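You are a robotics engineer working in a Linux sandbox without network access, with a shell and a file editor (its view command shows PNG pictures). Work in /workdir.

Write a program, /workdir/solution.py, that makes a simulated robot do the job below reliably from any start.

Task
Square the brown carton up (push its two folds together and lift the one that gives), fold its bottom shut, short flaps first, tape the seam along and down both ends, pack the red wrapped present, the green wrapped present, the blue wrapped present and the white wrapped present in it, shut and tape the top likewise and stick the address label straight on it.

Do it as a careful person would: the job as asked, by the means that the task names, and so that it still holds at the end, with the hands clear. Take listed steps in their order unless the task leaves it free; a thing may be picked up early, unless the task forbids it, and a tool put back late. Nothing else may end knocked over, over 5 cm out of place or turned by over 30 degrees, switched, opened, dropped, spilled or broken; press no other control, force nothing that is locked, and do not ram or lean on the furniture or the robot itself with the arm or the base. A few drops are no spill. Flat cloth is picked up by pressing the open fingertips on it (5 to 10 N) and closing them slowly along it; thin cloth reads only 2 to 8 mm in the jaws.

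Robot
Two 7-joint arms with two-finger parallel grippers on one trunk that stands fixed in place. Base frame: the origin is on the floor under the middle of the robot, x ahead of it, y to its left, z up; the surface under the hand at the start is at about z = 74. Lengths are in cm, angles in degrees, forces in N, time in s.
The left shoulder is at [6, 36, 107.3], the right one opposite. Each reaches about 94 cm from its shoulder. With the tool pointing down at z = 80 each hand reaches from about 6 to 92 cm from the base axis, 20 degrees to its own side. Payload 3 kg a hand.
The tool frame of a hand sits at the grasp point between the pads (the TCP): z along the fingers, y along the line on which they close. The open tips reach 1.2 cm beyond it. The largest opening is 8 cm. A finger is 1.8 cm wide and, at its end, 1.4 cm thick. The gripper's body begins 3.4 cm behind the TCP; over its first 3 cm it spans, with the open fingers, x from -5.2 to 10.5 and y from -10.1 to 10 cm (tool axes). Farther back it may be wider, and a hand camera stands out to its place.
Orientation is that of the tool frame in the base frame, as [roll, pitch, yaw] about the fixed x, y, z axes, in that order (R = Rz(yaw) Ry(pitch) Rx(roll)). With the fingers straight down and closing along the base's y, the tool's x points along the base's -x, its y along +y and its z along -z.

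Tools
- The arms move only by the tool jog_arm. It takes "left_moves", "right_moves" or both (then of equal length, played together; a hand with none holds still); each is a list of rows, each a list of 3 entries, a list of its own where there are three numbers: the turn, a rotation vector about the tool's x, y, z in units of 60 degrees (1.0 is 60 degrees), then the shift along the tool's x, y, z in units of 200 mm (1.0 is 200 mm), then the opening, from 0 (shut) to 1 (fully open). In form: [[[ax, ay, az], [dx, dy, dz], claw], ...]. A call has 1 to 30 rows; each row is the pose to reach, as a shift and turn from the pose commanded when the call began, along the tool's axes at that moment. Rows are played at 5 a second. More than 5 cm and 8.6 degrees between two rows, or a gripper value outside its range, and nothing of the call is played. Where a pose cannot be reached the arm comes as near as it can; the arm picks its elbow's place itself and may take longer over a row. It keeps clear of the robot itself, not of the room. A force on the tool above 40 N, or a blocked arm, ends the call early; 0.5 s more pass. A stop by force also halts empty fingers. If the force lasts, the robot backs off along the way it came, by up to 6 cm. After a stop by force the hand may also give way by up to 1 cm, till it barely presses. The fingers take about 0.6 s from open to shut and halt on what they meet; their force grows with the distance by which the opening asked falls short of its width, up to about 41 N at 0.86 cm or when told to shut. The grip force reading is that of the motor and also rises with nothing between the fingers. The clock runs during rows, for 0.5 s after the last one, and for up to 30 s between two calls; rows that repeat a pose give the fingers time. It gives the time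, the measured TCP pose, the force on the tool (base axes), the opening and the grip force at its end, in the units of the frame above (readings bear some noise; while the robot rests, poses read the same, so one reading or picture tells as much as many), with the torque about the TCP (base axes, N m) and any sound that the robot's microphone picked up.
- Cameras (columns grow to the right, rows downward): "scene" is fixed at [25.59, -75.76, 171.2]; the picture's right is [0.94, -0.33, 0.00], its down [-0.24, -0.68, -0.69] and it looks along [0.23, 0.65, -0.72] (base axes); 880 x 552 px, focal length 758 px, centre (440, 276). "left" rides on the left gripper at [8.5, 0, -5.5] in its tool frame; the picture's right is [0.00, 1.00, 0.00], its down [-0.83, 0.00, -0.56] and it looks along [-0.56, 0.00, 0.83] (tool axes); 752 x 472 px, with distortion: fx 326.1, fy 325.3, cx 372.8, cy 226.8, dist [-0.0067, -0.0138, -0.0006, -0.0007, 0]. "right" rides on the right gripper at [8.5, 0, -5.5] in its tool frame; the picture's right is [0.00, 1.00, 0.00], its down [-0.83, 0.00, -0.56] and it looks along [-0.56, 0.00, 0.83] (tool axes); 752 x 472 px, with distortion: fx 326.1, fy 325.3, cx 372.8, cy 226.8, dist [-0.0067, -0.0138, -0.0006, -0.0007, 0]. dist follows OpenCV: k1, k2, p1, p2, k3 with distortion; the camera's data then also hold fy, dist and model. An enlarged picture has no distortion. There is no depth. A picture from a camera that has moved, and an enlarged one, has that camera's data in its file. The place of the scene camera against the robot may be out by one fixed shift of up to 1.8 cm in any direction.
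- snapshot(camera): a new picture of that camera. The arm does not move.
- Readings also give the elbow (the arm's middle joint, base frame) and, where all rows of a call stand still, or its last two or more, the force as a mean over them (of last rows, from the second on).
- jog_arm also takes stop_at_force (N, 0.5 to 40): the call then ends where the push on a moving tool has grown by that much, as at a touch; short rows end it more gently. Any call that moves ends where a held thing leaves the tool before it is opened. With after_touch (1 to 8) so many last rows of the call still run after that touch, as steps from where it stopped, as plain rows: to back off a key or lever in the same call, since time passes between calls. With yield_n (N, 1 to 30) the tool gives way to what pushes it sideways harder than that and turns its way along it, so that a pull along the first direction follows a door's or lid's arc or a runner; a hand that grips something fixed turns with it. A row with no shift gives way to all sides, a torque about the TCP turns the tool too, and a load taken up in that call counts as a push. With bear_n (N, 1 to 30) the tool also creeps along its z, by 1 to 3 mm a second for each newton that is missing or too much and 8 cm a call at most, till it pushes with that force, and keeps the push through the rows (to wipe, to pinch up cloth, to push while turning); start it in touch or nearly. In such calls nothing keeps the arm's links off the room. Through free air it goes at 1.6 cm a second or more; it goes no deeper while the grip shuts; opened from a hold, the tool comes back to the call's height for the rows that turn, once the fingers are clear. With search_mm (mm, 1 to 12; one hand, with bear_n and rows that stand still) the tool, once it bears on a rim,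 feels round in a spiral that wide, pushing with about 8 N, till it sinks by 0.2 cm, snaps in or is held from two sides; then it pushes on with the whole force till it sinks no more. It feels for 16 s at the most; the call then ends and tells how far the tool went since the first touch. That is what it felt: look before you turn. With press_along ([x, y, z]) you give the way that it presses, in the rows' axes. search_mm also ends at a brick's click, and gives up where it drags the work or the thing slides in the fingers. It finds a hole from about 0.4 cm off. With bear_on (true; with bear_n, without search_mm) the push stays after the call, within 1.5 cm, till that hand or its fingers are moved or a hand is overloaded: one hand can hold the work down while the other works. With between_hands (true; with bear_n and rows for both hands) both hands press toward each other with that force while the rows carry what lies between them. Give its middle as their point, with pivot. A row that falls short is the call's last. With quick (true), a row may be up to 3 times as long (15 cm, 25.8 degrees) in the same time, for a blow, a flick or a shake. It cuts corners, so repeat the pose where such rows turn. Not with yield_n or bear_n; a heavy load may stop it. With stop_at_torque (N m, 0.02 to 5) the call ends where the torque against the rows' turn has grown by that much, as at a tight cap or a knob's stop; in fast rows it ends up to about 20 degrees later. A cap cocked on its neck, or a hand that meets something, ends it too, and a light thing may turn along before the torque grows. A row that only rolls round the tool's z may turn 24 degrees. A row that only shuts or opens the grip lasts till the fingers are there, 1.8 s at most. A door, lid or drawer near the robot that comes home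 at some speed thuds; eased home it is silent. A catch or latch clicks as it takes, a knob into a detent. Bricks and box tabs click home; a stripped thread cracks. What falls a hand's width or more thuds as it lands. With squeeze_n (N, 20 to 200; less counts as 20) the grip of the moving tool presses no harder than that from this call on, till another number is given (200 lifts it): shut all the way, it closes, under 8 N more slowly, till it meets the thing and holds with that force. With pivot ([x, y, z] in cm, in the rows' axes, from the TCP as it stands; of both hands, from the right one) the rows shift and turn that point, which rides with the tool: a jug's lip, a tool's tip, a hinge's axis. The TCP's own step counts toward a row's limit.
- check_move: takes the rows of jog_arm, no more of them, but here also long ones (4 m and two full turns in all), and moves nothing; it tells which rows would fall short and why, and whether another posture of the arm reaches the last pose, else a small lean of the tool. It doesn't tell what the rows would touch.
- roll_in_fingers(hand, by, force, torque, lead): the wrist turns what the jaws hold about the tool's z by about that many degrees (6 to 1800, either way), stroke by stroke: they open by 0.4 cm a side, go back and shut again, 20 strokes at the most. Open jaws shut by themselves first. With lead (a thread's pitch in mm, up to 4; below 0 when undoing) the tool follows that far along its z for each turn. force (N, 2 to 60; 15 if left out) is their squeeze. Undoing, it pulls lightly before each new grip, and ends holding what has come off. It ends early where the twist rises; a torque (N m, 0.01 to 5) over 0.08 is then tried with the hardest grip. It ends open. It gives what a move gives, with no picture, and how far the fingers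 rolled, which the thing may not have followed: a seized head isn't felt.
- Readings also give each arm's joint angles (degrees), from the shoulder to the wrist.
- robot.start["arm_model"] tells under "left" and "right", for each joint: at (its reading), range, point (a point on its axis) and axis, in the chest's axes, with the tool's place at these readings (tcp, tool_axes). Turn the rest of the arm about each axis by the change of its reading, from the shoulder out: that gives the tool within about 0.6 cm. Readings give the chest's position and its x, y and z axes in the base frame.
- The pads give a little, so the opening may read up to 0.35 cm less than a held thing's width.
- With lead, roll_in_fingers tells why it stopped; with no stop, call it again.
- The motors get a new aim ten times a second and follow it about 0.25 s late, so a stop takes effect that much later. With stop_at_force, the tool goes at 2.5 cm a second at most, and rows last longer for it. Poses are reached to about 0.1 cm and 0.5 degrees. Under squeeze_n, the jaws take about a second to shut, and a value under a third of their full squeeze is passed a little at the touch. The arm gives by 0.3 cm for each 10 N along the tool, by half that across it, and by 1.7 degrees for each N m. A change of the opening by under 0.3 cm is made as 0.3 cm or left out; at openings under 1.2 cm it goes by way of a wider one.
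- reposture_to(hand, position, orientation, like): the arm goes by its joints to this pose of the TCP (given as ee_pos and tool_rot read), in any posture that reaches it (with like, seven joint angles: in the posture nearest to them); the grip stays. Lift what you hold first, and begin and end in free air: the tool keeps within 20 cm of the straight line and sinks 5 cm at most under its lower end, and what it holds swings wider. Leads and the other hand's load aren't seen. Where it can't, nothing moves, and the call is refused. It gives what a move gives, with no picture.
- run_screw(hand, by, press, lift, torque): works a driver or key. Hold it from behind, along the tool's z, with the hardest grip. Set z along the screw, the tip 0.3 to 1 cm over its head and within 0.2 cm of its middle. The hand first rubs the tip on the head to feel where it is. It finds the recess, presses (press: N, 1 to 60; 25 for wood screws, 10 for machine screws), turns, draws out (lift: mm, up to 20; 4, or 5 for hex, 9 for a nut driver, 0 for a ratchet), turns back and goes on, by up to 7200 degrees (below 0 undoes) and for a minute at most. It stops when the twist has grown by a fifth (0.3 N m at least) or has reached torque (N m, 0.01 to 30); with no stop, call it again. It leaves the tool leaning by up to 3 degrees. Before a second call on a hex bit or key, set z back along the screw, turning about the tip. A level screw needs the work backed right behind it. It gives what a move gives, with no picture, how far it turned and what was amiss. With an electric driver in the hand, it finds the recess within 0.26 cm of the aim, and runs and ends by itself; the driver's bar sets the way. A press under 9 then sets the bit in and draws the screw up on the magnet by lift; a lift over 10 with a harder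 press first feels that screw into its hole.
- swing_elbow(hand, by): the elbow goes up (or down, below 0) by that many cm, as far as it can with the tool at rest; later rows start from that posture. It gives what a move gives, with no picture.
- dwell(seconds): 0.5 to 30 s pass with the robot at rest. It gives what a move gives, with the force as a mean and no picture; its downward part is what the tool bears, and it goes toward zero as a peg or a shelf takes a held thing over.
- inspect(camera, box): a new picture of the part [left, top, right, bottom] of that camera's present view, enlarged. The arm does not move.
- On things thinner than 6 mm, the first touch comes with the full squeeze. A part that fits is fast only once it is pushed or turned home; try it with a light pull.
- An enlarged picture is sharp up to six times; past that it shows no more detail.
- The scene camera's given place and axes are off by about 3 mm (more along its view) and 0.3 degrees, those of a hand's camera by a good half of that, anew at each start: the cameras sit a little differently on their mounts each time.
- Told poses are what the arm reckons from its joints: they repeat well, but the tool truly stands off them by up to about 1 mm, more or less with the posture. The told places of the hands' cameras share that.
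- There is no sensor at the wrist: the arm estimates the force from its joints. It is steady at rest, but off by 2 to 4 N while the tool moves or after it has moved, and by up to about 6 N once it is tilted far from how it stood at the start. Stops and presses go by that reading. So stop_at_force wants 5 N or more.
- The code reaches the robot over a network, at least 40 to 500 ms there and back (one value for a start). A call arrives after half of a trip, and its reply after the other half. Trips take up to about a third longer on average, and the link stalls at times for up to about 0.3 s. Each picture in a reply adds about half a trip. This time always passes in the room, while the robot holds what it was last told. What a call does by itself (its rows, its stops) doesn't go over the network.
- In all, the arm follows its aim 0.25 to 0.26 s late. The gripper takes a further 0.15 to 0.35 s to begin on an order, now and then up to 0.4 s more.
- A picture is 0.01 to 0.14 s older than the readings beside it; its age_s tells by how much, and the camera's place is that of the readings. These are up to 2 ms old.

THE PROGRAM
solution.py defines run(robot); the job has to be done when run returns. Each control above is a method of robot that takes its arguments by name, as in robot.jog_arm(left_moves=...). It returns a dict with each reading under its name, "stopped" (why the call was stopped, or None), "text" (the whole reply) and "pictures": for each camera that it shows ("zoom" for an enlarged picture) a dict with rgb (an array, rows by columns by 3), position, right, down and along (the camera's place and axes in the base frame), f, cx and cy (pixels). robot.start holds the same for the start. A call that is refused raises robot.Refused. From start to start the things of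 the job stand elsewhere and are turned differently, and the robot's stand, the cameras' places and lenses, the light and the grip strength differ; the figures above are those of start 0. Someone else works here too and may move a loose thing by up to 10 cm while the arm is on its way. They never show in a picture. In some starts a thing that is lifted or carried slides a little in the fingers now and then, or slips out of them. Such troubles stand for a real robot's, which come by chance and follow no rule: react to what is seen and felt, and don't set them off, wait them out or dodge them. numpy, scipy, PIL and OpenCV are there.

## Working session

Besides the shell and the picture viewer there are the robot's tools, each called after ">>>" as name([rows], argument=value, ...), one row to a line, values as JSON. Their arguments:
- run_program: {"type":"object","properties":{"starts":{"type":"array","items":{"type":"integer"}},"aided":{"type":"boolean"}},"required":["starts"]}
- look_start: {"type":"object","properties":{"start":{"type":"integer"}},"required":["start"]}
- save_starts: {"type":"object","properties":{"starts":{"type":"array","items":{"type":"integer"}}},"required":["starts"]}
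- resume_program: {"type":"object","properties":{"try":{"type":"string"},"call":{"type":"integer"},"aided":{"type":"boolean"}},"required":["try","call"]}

Start 0 reads:
t: 0.0
left_ee_pos: [46.72, 27.66, 108.12]
left_tool_rot: [180.0, 0.0, 180.0]
left_force: [0.0, 0.0, 0.0]
left_moment: [0.0, 0.0, 0.0]
left_opening: 7.99
left_grasp_force: 0.1
left_joint angles: [4.6, -23.6, 6.4, 141.5, 2.9, 62.0, 9.2]
left_elbow: [0.8, 35.47, 139.5]
right_ee_pos: [40.91, -3.79, 107.06]
right_tool_rot: [-179.9, 0.0, 180.0]
right_force: [0.0, 0.0, 0.0]
right_moment: [0.0, 0.0, 0.0]
right_opening: 7.99
right_grasp_force: 0.1
right_joint angles: [36.8, -12.3, 5.6, 132.4, 1.3, 59.9, 41.7]
right_elbow: [6.51, -34.6, 139.89]
chest position: [-0.01, -0.01, 107.28]
chest axes: [[1.0, 0.0, 0.0], [0.0, 1.0, 0.0], [0.0, 0.0, 1.0]]
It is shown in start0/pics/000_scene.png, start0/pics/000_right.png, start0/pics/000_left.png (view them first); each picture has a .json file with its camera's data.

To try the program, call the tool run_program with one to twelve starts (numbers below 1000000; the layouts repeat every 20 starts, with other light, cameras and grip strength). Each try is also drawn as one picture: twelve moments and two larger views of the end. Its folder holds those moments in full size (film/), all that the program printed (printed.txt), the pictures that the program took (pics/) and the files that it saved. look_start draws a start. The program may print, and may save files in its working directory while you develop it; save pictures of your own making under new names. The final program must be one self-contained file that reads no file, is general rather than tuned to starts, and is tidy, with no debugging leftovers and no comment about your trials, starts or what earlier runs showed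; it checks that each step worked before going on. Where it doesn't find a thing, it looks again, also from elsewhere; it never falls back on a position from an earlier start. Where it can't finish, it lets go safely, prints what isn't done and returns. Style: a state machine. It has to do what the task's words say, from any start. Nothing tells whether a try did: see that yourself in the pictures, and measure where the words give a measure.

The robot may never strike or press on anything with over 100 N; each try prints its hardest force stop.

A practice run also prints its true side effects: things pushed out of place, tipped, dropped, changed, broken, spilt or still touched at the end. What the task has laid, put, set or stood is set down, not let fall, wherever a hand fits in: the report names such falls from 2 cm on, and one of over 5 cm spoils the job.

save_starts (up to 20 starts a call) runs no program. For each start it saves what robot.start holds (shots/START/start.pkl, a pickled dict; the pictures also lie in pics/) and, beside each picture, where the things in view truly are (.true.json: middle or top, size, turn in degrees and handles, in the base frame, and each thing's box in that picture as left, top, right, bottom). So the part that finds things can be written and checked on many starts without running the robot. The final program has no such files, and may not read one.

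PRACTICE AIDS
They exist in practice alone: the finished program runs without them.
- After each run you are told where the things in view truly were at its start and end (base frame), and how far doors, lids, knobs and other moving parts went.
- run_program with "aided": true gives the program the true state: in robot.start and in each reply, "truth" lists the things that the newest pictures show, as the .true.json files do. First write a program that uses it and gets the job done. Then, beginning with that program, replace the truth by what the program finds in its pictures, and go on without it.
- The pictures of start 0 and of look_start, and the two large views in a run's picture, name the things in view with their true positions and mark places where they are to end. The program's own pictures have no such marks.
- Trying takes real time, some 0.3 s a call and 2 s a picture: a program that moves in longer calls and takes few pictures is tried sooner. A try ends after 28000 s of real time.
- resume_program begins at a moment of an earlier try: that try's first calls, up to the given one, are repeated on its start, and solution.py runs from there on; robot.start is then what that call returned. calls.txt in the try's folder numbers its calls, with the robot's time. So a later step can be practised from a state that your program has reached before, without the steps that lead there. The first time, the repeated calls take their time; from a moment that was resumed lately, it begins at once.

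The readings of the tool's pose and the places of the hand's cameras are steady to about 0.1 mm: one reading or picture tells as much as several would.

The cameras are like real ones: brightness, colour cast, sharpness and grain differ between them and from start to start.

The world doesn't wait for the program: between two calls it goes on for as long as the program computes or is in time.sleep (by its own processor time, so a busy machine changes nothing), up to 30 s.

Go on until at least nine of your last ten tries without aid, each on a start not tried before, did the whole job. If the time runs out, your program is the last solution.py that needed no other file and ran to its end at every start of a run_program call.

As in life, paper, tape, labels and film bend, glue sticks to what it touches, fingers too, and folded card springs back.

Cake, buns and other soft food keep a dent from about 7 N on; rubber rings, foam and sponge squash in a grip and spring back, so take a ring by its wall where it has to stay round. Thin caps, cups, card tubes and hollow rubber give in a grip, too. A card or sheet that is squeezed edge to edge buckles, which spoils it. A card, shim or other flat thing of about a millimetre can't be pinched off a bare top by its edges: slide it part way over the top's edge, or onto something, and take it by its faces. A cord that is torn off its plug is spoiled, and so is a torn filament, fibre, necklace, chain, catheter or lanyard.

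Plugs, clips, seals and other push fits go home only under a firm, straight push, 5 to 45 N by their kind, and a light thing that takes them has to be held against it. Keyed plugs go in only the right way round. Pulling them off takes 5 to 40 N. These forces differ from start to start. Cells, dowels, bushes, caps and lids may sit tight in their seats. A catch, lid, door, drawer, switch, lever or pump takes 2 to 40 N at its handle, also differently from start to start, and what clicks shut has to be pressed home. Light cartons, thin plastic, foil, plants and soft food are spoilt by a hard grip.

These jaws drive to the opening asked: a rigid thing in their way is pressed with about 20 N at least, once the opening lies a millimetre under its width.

```bash
cd /workdir; ls -laR . | head -50; cat start0/pics/*.json; nproc; free -g; python3 -c "import numpy, scipy, cv2, PIL; print(numpy.__version__, scipy.__version__, cv2.__version__, PIL.__version__)"; python3 --version
```

```text
.:
total 16
drwxr-xr-x  4 agent agent 4096 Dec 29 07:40 .
drwxr-xr-x 22 root  root  4096 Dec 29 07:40 ..
drwxr-xr-x  2 agent agent 4096 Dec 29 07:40 pics
drwxr-xr-x  3 agent agent 4096 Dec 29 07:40 start0

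./pics:
total 8
drwxr-xr-x 2 agent agent 4096 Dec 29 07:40 .
drwxr-xr-x 4 agent agent 4096 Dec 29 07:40 ..

./start0:
total 12
drwxr-xr-x 3 agent agent 4096 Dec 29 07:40 .
drwxr-xr-x 4 agent agent 4096 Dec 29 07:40 ..
drwxr-xr-x 2 agent agent 4096 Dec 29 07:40 pics

./start0/pics:
total 1624
drwxr-xr-x 2 agent agent   4096 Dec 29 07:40 .
drwxr-xr-x 3 agent agent   4096 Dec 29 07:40 ..
-rw-r--r-- 1 agent agent    276 Jan  1  1970 000_left.json
-rw-r--r-- 1 agent agent 452491 Jan  1  1970 000_left.png
-rw-r--r-- 1 agent agent    273 Jan  1  1970 000_right.json
-rw-r--r-- 1 agent agent 447673 Jan  1  1970 000_right.png
-rw-r--r-- 1 agent agent    196 Jan  1  1970 000_scene.json
-rw-r--r-- 1 agent agent 733216 Jan  1  1970 000_scene.png
{"position": [38.15, 27.71, 113.54], "right": [-0.0001, 1.0, -0.0008], "down": [0.8268, 0.0005, 0.5625], "along": [0.5625, -0.0006, -0.8268], "f": 326.1, "cx": 372.8, "cy": 226.8, "fy": 325.3, "dist": [-0.0067, -0.0138, -0.0006, -0.0007, 0], "model": "radial", "age_s": 0.032}{"position": [32.5, -3.83, 112.57], "right": [0.0008, 1.0, -0.0016], "down": [0.8267, 0.0002, 0.5627], "along": [0.5627, -0.0019, -0.8267], "f": 326.1, "cx": 372.8, "cy": 226.8, "fy": 325.3, "dist": [-0.0067, -0.0138, -0.0006, -0.0007, 0], "model": "radial", "age_s": 0.03}{"position": [25.59, -75.76, 171.2], "right": [0.9424, -0.3344, 0.0], "down": [-0.2418, -0.6816, -0.6906], "along": [0.2309, 0.6509, -0.7232], "f": 758.3, "cx": 440.0, "cy": 276.0, "age_s": 0.119}2
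               total        used        free      shared  buff/cache   available
Mem:               3           0           3           0           0           3
Swap:              0           0           0
2.3.5 1.16.1 4.12.0 12.3.0
Python 3.13.15
```

View /workdir/start0/pics/000_scene.png

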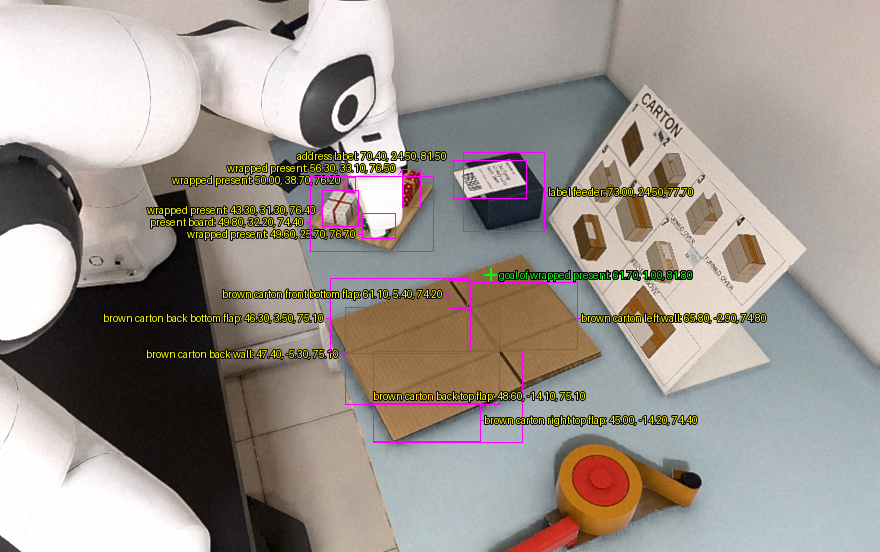

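View /workdir/start0/pics/000_left.png

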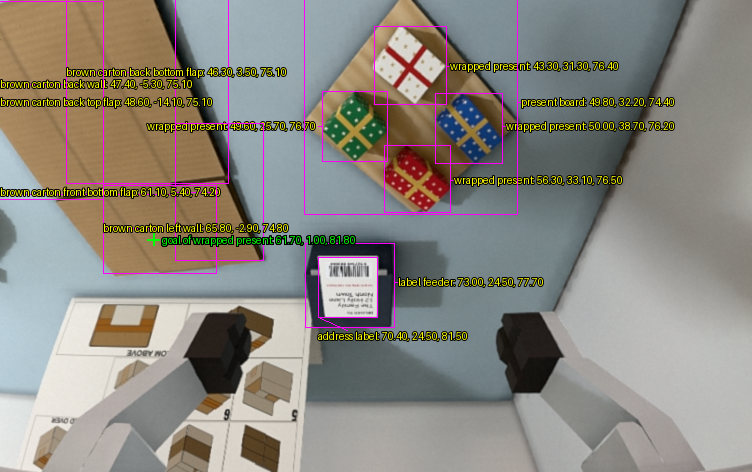

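View /workdir/start0/pics/000_right.png

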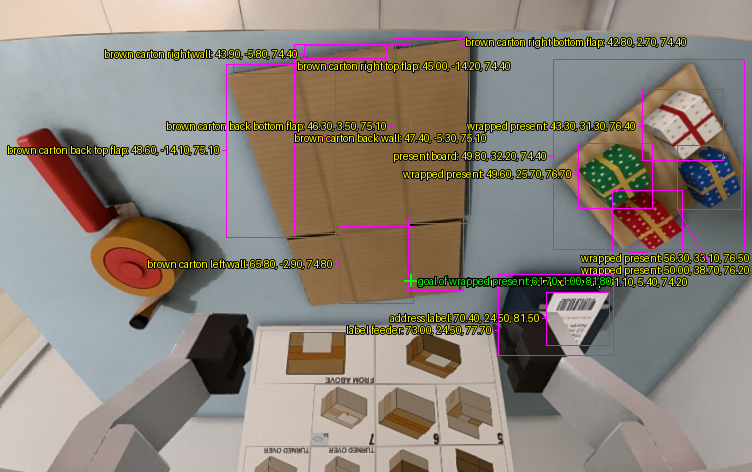

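>>> save_starts(starts=[0,1,2,3,4,5,6,7,8,9,10,11,12,13,14,15,16,17,18,19])

```text
shots/0: start.pkl, pics/000_scene.true.json, pics/000_right.true.json, pics/000_left.true.json
shots/1: start.pkl, pics/000_scene.true.json, pics/000_right.true.json, pics/000_left.true.json
shots/2: start.pkl, pics/000_scene.true.json, pics/000_right.true.json, pics/000_left.true.json
shots/3: start.pkl, pics/000_scene.true.json, pics/000_right.true.json, pics/000_left.true.json
shots/4: start.pkl, pics/000_scene.true.json, pics/000_right.true.json, pics/000_left.true.json
shots/5: start.pkl, pics/000_scene.true.json, pics/000_right.true.json, pics/000_left.true.json
shots/6: start.pkl, pics/000_scene.true.json, pics/000_right.true.json, pics/000_left.true.json
shots/7: start.pkl, pics/000_scene.true.json, pics/000_right.true.json, pics/000_left.true.json
shots/8: start.pkl, pics/000_scene.true.json, pics/000_right.true.json, pics/000_left.true.json
shots/9: start.pkl, pics/000_scene.true.json, pics/000_right.true.json, pics/000_left.true.json
shots/10: start.pkl, pics/000_scene.true.json, pics/000_right.true.json, pics/000_left.true.json
shots/11: start.pkl, pics/000_scene.true.json, pics/000_right.true.json, pics/000_left.true.json
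shots/12: start.pkl, pics/000_scene.true.json, pics/000_right.true.json, pics/000_left.true.json
shots/13: start.pkl, pics/000_scene.true.json, pics/000_right.true.json, pics/000_left.true.json
shots/14: start.pkl, pics/000_scene.true.json, pics/000_right.true.json, pics/000_left.true.json
shots/15: start.pkl, pics/000_scene.true.json, pics/000_right.true.json, pics/000_left.true.json
shots/16: start.pkl, pics/000_scene.true.json, pics/000_right.true.json, pics/000_left.true.json
shots/17: start.pkl, pics/000_scene.true.json, pics/000_right.true.json, pics/000_left.true.json
shots/18: start.pkl, pics/000_scene.true.json, pics/000_right.true.json, pics/000_left.true.json
shots/19: start.pkl, pics/000_scene.true.json, pics/000_right.true.json, pics/000_left.true.json
```

```bash
cd /workdir; ls -R shots/0; for c in scene right left; do echo == $c; python3 -c "
import json
d=json.load(open('shots/0/pics/000_$c.true.json'))
if isinstance(d,list):
    for x in d: print(x)
else:
    for k,v in d.items():
        if isinstance(v,list):
            print(k)
            for x in v: print('  ',x)
        else: print(k,v)
"; done; python3 -c "
import pickle
d=pickle.load(open('shots/0/start.pkl','rb'))
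for k,v in d.items():
    if k!='pictures': print(k, v)
    else:
        for c,p in v.items(): print(c, {a:(b if a!='rgb' else b.shape) for a,b in p.items()})
"
```

```text
shots/0:
pics
start.pkl

shots/0/pics:
000_left.json
000_left.png
000_left.true.json
000_right.json
000_right.png
000_right.true.json
000_scene.json
000_scene.png
000_scene.true.json
== scene
time_s 0.0
things
   {'name': 'wrapped present', 'centre': [56.3, 33.1, 76.5], 'size': [7.0, 4.4, 3.4], 'yaw': -129.0, 'tilt': 0, 'foot_top_z': [74.8, 78.2], 'box': [402, 169, 420, 207]}
   {'name': 'brown carton inside', 'top': [61.7, 1.0, 81.8], 'size': [20.8, 13.8], 'yaw': -173.0}
   {'name': 'wrapped present', 'centre': [49.6, 25.7, 76.7], 'size': [5.0, 5.0, 3.8], 'yaw': -136.0, 'tilt': 0, 'foot_top_z': [74.8, 78.6], 'box': [362, 213, 395, 238]}
   {'name': 'wrapped present', 'centre': [50.0, 38.7, 76.2], 'size': [6.6, 4.0, 2.8], 'yaw': -134.0, 'tilt': 0, 'foot_top_z': [74.8, 77.6], 'box': [347, 177, 355, 192]}
   {'name': 'wrapped present', 'centre': [43.3, 31.3, 76.4], 'size': [5.6, 4.6, 3.2], 'yaw': -127.0, 'tilt': 0, 'foot_top_z': [74.8, 78.0], 'box': [322, 190, 358, 226]}
   {'name': 'address label', 'centre': [70.4, 24.5, 81.5], 'size': [7.6, 11.4, 0.0], 'yaw': -90.0, 'tilt': 0, 'foot_top_z': [81.4, 81.6], 'box': [453, 160, 526, 198]}
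   {'name': 'brown carton back wall', 'centre': [47.4, -5.3, 75.1], 'moves': 'turns', 'axis': [-0.13, 0.99, 0.0], 'pivot': [36.5, -6.7, 74.9], 'now': 178.0, 'shut_open': [90.0, 0.0], 'box': [345, 307, 499, 404]}
   {'name': 'brown carton right wall', 'centre': [43.9, -5.8, 74.4], 'moves': 'turns', 'axis': [-0.13, 0.99, 0.0], 'pivot': [51.4, -4.8, 74.3], 'now': 2.0, 'shut_open': [90.0, 0.0]}
   {'name': 'brown carton back bottom flap', 'centre': [46.3, 3.5, 75.1], 'handles': [[42.3, 6.0, 75.1]], 'moves': 'turns', 'axis': [-0.99, -0.13, 0.0], 'pivot': [46.8, -0.3, 75.1], 'now': 0.0, 'shut_open': [90.0, 0.0], 'box': [330, 278, 467, 353]}
   {'name': 'brown carton right bottom flap', 'centre': [42.8, 2.7, 74.4], 'handles': [[44.8, 5.9, 74.4]], 'moves': 'turns', 'axis': [0.99, 0.13, -0.03], 'pivot': [43.3, -1.1, 74.4], 'now': -0.0, 'shut_open': [90.0, 0.0]}
   {'name': 'present board', 'centre': [49.8, 32.2, 74.4], 'size': [19.0, 17.0, 0.8], 'yaw': -132.0, 'tilt': 0, 'foot_top_z': [74.0, 74.8], 'box': [310, 176, 433, 251]}
   {'name': 'brown carton back top flap', 'centre': [48.6, -14.1, 75.1], 'handles': [[48.9, -17.1, 75.1]], 'moves': 'turns', 'axis': [0.99, 0.13, 0.0], 'pivot': [48.1, -10.3, 75.1], 'now': 0.0, 'shut_open': [90.0, 0.0], 'box': [373, 351, 522, 442]}
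   {'name': 'brown carton right top flap', 'centre': [45.0, -14.2, 74.4], 'handles': [[45.4, -17.1, 74.4]], 'moves': 'turns', 'axis': [-0.99, -0.13, 0.03], 'pivot': [44.5, -10.4, 74.4], 'now': -0.0, 'shut_open': [90.0, 0.0], 'box': [373, 403, 480, 441]}
   {'name': 'brown carton front bottom flap', 'centre': [61.1, 5.4, 74.2], 'handles': [[64.3, 8.8, 74.2]], 'moves': 'turns', 'axis': [0.99, 0.13, 0.0], 'pivot': [61.6, 1.6, 74.2], 'now': 0.0, 'shut_open': [90.0, 0.0], 'box': [449, 280, 470, 308]}
   {'name': 'label feeder', 'centre': [73.0, 24.5, 77.7], 'size': [12.0, 11.8, 7.5], 'yaw': -90.0, 'tilt': 0, 'foot_top_z': [74.0, 81.5], 'box': [463, 152, 544, 231]}
   {'name': 'brown carton left wall', 'centre': [65.8, -2.9, 74.8], 'moves': 'turns', 'axis': [-0.13, 0.99, 0.0], 'pivot': [58.3, -3.9, 74.9], 'now': 2.0, 'shut_open': [90.0, 0.0], 'box': [470, 282, 577, 349]}
== right
time_s 0.0
things
   {'name': 'wrapped present', 'centre': [56.3, 33.1, 76.5], 'size': [7.0, 4.4, 3.4], 'yaw': -129.0, 'tilt': 0, 'foot_top_z': [74.8, 78.2], 'box': [612, 190, 682, 251]}
   {'name': 'brown carton inside', 'top': [61.7, 1.0, 81.8], 'size': [20.8, 13.8], 'yaw': -173.0}
   {'name': 'wrapped present', 'centre': [49.6, 25.7, 76.7], 'size': [5.0, 5.0, 3.8], 'yaw': -136.0, 'tilt': 0, 'foot_top_z': [74.8, 78.6], 'box': [578, 143, 652, 208]}
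   {'name': 'wrapped present', 'centre': [50.0, 38.7, 76.2], 'size': [6.6, 4.0, 2.8], 'yaw': -134.0, 'tilt': 0, 'foot_top_z': [74.8, 77.6], 'box': [677, 145, 741, 209]}
   {'name': 'wrapped present', 'centre': [43.3, 31.3, 76.4], 'size': [5.6, 4.6, 3.2], 'yaw': -127.0, 'tilt': 0, 'foot_top_z': [74.8, 78.0], 'box': [642, 89, 723, 160]}
   {'name': 'address label', 'centre': [70.4, 24.5, 81.5], 'size': [7.6, 11.4, 0.0], 'yaw': -90.0, 'tilt': 0, 'foot_top_z': [81.4, 81.6], 'box': [546, 292, 609, 345]}
   {'name': 'brown carton back wall', 'centre': [47.4, -5.3, 75.1], 'moves': 'turns', 'axis': [-0.13, 0.99, 0.0], 'pivot': [36.5, -6.7, 74.9], 'now': 178.0, 'shut_open': [90.0, 0.0], 'box': [294, 44, 409, 233]}
   {'name': 'brown carton right wall', 'centre': [43.9, -5.8, 74.4], 'moves': 'turns', 'axis': [-0.13, 0.99, 0.0], 'pivot': [51.4, -4.8, 74.3], 'now': 2.0, 'shut_open': [90.0, 0.0], 'box': [304, 45, 386, 58]}
   {'name': 'brown carton back bottom flap', 'centre': [46.3, 3.5, 75.1], 'handles': [[42.3, 6.0, 75.1]], 'moves': 'turns', 'axis': [-0.99, -0.13, 0.0], 'pivot': [46.8, -0.3, 75.1], 'now': 0.0, 'shut_open': [90.0, 0.0], 'box': [393, 38, 469, 223]}
   {'name': 'brown carton right bottom flap', 'centre': [42.8, 2.7, 74.4], 'handles': [[44.8, 5.9, 74.4]], 'moves': 'turns', 'axis': [0.99, 0.13, -0.03], 'pivot': [43.3, -1.1, 74.4], 'now': -0.0, 'shut_open': [90.0, 0.0], 'box': [395, 39, 461, 49]}
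   {'name': 'present board', 'centre': [49.8, 32.2, 74.4], 'size': [19.0, 17.0, 0.8], 'yaw': -132.0, 'tilt': 0, 'foot_top_z': [74.0, 74.8], 'box': [553, 59, 744, 249]}
   {'name': 'brown carton back top flap', 'centre': [48.6, -14.1, 75.1], 'handles': [[48.9, -17.1, 75.1]], 'moves': 'turns', 'axis': [0.99, 0.13, 0.0], 'pivot': [48.1, -10.3, 75.1], 'now': 0.0, 'shut_open': [90.0, 0.0], 'box': [226, 64, 335, 237]}
   {'name': 'brown carton right top flap', 'centre': [45.0, -14.2, 74.4], 'handles': [[45.4, -17.1, 74.4]], 'moves': 'turns', 'axis': [-0.99, -0.13, 0.03], 'pivot': [44.5, -10.4, 74.4], 'now': -0.0, 'shut_open': [90.0, 0.0], 'box': [233, 64, 293, 73]}
   {'name': 'brown carton front bottom flap', 'centre': [61.1, 5.4, 74.2], 'handles': [[64.3, 8.8, 74.2]], 'moves': 'turns', 'axis': [0.99, 0.13, 0.0], 'pivot': [61.6, 1.6, 74.2], 'now': 0.0, 'shut_open': [90.0, 0.0], 'box': [408, 217, 463, 290]}
   {'name': 'label feeder', 'centre': [73.0, 24.5, 77.7], 'size': [12.0, 11.8, 7.5], 'yaw': -90.0, 'tilt': 0, 'foot_top_z': [74.0, 81.5], 'box': [498, 274, 613, 355]}
   {'name': 'brown carton left wall', 'centre': [65.8, -2.9, 74.8], 'moves': 'turns', 'axis': [-0.13, 0.99, 0.0], 'pivot': [58.3, -3.9, 74.9], 'now': 2.0, 'shut_open': [90.0, 0.0], 'box': [339, 226, 413, 303]}
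== left
time_s 0.0
things
   {'name': 'wrapped present', 'centre': [56.3, 33.1, 76.5], 'size': [7.0, 4.4, 3.4], 'yaw': -129.0, 'tilt': 0, 'foot_top_z': [74.8, 78.2], 'box': [384, 145, 450, 212]}
   {'name': 'brown carton inside', 'top': [61.7, 1.0, 81.8], 'size': [20.8, 13.8], 'yaw': -173.0}
   {'name': 'wrapped present', 'centre': [49.6, 25.7, 76.7], 'size': [5.0, 5.0, 3.8], 'yaw': -136.0, 'tilt': 0, 'foot_top_z': [74.8, 78.6], 'box': [322, 91, 387, 161]}
   {'name': 'wrapped present', 'centre': [50.0, 38.7, 76.2], 'size': [6.6, 4.0, 2.8], 'yaw': -134.0, 'tilt': 0, 'foot_top_z': [74.8, 77.6], 'box': [435, 93, 502, 163]}
   {'name': 'wrapped present', 'centre': [43.3, 31.3, 76.4], 'size': [5.6, 4.6, 3.2], 'yaw': -127.0, 'tilt': 0, 'foot_top_z': [74.8, 78.0], 'box': [374, 26, 446, 104]}
   {'name': 'address label', 'centre': [70.4, 24.5, 81.5], 'size': [7.6, 11.4, 0.0], 'yaw': -90.0, 'tilt': 0, 'foot_top_z': [81.4, 81.6], 'box': [318, 257, 377, 317]}
   {'name': 'brown carton back wall', 'centre': [47.4, -5.3, 75.1], 'moves': 'turns', 'axis': [-0.13, 0.99, 0.0], 'pivot': [36.5, -6.7, 74.9], 'now': 178.0, 'shut_open': [90.0, 0.0], 'box': [-22, -23, 175, 194]}
   {'name': 'brown carton right wall', 'centre': [43.9, -5.8, 74.4], 'moves': 'turns', 'axis': [-0.13, 0.99, 0.0], 'pivot': [51.4, -4.8, 74.3], 'now': 2.0, 'shut_open': [90.0, 0.0]}
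   {'name': 'brown carton back bottom flap', 'centre': [46.3, 3.5, 75.1], 'handles': [[42.3, 6.0, 75.1]], 'moves': 'turns', 'axis': [-0.99, -0.13, 0.0], 'pivot': [46.8, -0.3, 75.1], 'now': 0.0, 'shut_open': [90.0, 0.0], 'box': [66, -32, 228, 183]}
   {'name': 'brown carton right bottom flap', 'centre': [42.8, 2.7, 74.4], 'handles': [[44.8, 5.9, 74.4]], 'moves': 'turns', 'axis': [0.99, 0.13, -0.03], 'pivot': [43.3, -1.1, 74.4], 'now': -0.0, 'shut_open': [90.0, 0.0]}
   {'name': 'present board', 'centre': [49.8, 32.2, 74.4], 'size': [19.0, 17.0, 0.8], 'yaw': -132.0, 'tilt': 0, 'foot_top_z': [74.0, 74.8], 'box': [304, -6, 517, 214]}
   {'name': 'brown carton back top flap', 'centre': [48.6, -14.1, 75.1], 'handles': [[48.9, -17.1, 75.1]], 'moves': 'turns', 'axis': [0.99, 0.13, 0.0], 'pivot': [48.1, -10.3, 75.1], 'now': 0.0, 'shut_open': [90.0, 0.0], 'box': [-44, 1, 103, 199]}
   {'name': 'brown carton right top flap', 'centre': [45.0, -14.2, 74.4], 'handles': [[45.4, -17.1, 74.4]], 'moves': 'turns', 'axis': [-0.99, -0.13, 0.03], 'pivot': [44.5, -10.4, 74.4], 'now': -0.0, 'shut_open': [90.0, 0.0]}
   {'name': 'brown carton front bottom flap', 'centre': [61.1, 5.4, 74.2], 'handles': [[64.3, 8.8, 74.2]], 'moves': 'turns', 'axis': [0.99, 0.13, 0.0], 'pivot': [61.6, 1.6, 74.2], 'now': 0.0, 'shut_open': [90.0, 0.0], 'box': [175, 123, 263, 260]}
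   {'name': 'label feeder', 'centre': [73.0, 24.5, 77.7], 'size': [12.0, 11.8, 7.5], 'yaw': -90.0, 'tilt': 0, 'foot_top_z': [74.0, 81.5], 'box': [305, 243, 394, 327]}
   {'name': 'brown carton left wall', 'centre': [65.8, -2.9, 74.8], 'moves': 'turns', 'axis': [-0.13, 0.99, 0.0], 'pivot': [58.3, -3.9, 74.9], 'now': 2.0, 'shut_open': [90.0, 0.0], 'box': [103, 185, 216, 273]}
stopped None
text t: 0.0
left_ee_pos: [46.72, 27.66, 108.12]
left_tool_rot: [180.0, 0.0, 180.0]
left_force: [0.0, 0.0, 0.0]
left_moment: [0.0, 0.0, 0.0]
left_opening: 7.99
left_grasp_force: 0.1
left_joint angles: [4.6, -23.6, 6.4, 141.5, 2.9, 62.0, 9.2]
left_elbow: [0.8, 35.47, 139.5]
right_ee_pos: [40.91, -3.79, 107.06]
right_tool_rot: [-179.9, 0.0, 180.0]
right_force: [0.0, 0.0, 0.0]
right_moment: [0.0, 0.0, 0.0]
right_opening: 7.99
right_grasp_force: 0.1
right_joint angles: [36.8, -12.3, 5.6, 132.4, 1.3, 59.9, 41.7]
right_elbow: [6.51, -34.6, 139.89]
chest position: [-0.01, -0.01, 107.28]
chest axes: [[1.0, 0.0, 0.0], [0.0, 1.0, 0.0], [0.0, 0.0, 1.0]]
t 0.0
left_ee_pos [46.72, 27.66, 108.12]
left_tool_rot [180.0, 0.0, 180.0]
left_force [0.0, 0.0, 0.0]
left_moment [0.0, 0.0, 0.0]
left_opening 7.99
left_grasp_force 0.1
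left_joint angles [4.6, -23.6, 6.4, 141.5, 2.9, 62.0, 9.2]
left_elbow [0.8, 35.47, 139.5]
right_ee_pos [40.91, -3.79, 107.06]
right_tool_rot [-179.9, 0.0, 180.0]
right_force [0.0, 0.0, 0.0]
right_moment [0.0, 0.0, 0.0]
right_opening 7.99
right_grasp_force 0.1
right_joint angles [36.8, -12.3, 5.6, 132.4, 1.3, 59.9, 41.7]
right_elbow [6.51, -34.6, 139.89]
chest position [-0.01, -0.01, 107.28]
chest axes [[1.0, 0.0, 0.0], [0.0, 1.0, 0.0], [0.0, 0.0, 1.0]]
scene {'position': array([ 25.59, -75.76, 171.2 ]), 'right': array([ 0.9424, -0.3344,  0.    ]), 'down': array([-0.2418, -0.6816, -0.6906]), 'along': array([ 0.2309,  0.6509, -0.7232]), 'f': 758.3, 'cx': 440.0, 'cy': 276.0, 'age_s': 0.119, 'rgb': (552, 880, 3)}
right {'position': array([ 32.5 ,  -3.83, 112.57]), 'right': array([ 8.0e-04,  1.0e+00, -1.6e-03]), 'down': array([8.267e-01, 2.000e-04, 5.627e-01]), 'along': array([ 0.5627, -0.0019, -0.8267]), 'f': 326.1, 'cx': 372.8, 'cy': 226.8, 'fy': 325.3, 'dist': array([-0.0067, -0.0138, -0.0006, -0.0007,  0.    ]), 'model': 'radial', 'age_s': 0.03, 'rgb': (472, 752, 3)}
left {'position': array([ 38.15,  27.71, 113.54]), 'right': array([-1.e-04,  1.e+00, -8.e-04]), 'down': array([8.268e-01, 5.000e-04, 5.625e-01]), 'along': array([ 5.625e-01, -6.000e-04, -8.268e-01]), 'f': 326.1, 'cx': 372.8, 'cy': 226.8, 'fy': 325.3, 'dist': array([-0.0067, -0.0138, -0.0006, -0.0007,  0.    ]), 'model': 'radial', 'age_s': 0.032, 'rgb': (472, 752, 3)}
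arm_model {'left': {'at': [4.64, -23.61, 6.42, 141.48, 2.91, 62.02, 9.2], 'range': [[-164.0, 164.0], [-99.0, 99.0], [-164.0, 164.0], [6.0, 174.0], [-164.0, 164.0], [-33.0, 179.0], [-209.0, 119.0]], 'point': [[6.0, 36.0, 0.0], [6.0, 36.0, 0.0], [-6.62, 37.02, 28.95], [0.8, 35.5, 32.24], [38.03, 29.07, 21.5], [38.03, 29.07, 21.5], [46.72, 27.67, 10.81]], 'axis': [[0.0, 0.0, -1.0], [0.0808, 0.9967, 0.0], [0.3992, -0.0324, -0.9163], [0.1825, 0.9822, 0.0448], [-0.8719, 0.1406, 0.469], [0.1592, 0.9872, 0.0], [-0.0001, 0.0, 1.0]], 'slides': [False, False, False, False, False, False, False], 'tcp': [46.72, 27.67, 0.81], 'tool_axes': [[-1.0, -0.0006, -0.0001], [-0.0006, 1.0, 0.0], [0.0001, 0.0, -1.0]]}, 'right': {'at': [36.84, -12.33, 5.62, 132.43, 1.31, 59.87, 41.68], 'range': [[-164.0, 164.0], [-99.0, 99.0], [-164.0, 164.0], [6.0, 174.0], [-164.0, 164.0], [-33.0, 179.0], [-209.0, 119.0]], 'point': [[6.0, -36.0, 0.0], [6.0, -36.0, 0.0], [0.6, -40.05, 30.87], [6.54, -34.59, 32.62], [34.32, -9.63, 20.47], [34.32, -9.63, 20.47], [40.89, -3.79, 9.76]], 'axis': [[0.0, 0.0, 1.0], [-0.5996, 0.8003, 0.0], [-0.1709, -0.128, 0.9769], [-0.6733, 0.7391, -0.0209], [0.6463, 0.5745, -0.5023], [-0.6649, 0.747, -0.0011], [0.0004, -0.0011, -1.0]], 'slides': [False, False, False, False, False, False, False], 'tcp': [40.9, -3.8, -0.24], 'tool_axes': [[-1.0, 0.0001, -0.0004], [0.0001, 1.0, -0.0011], [0.0004, -0.0011, -1.0]]}}
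```

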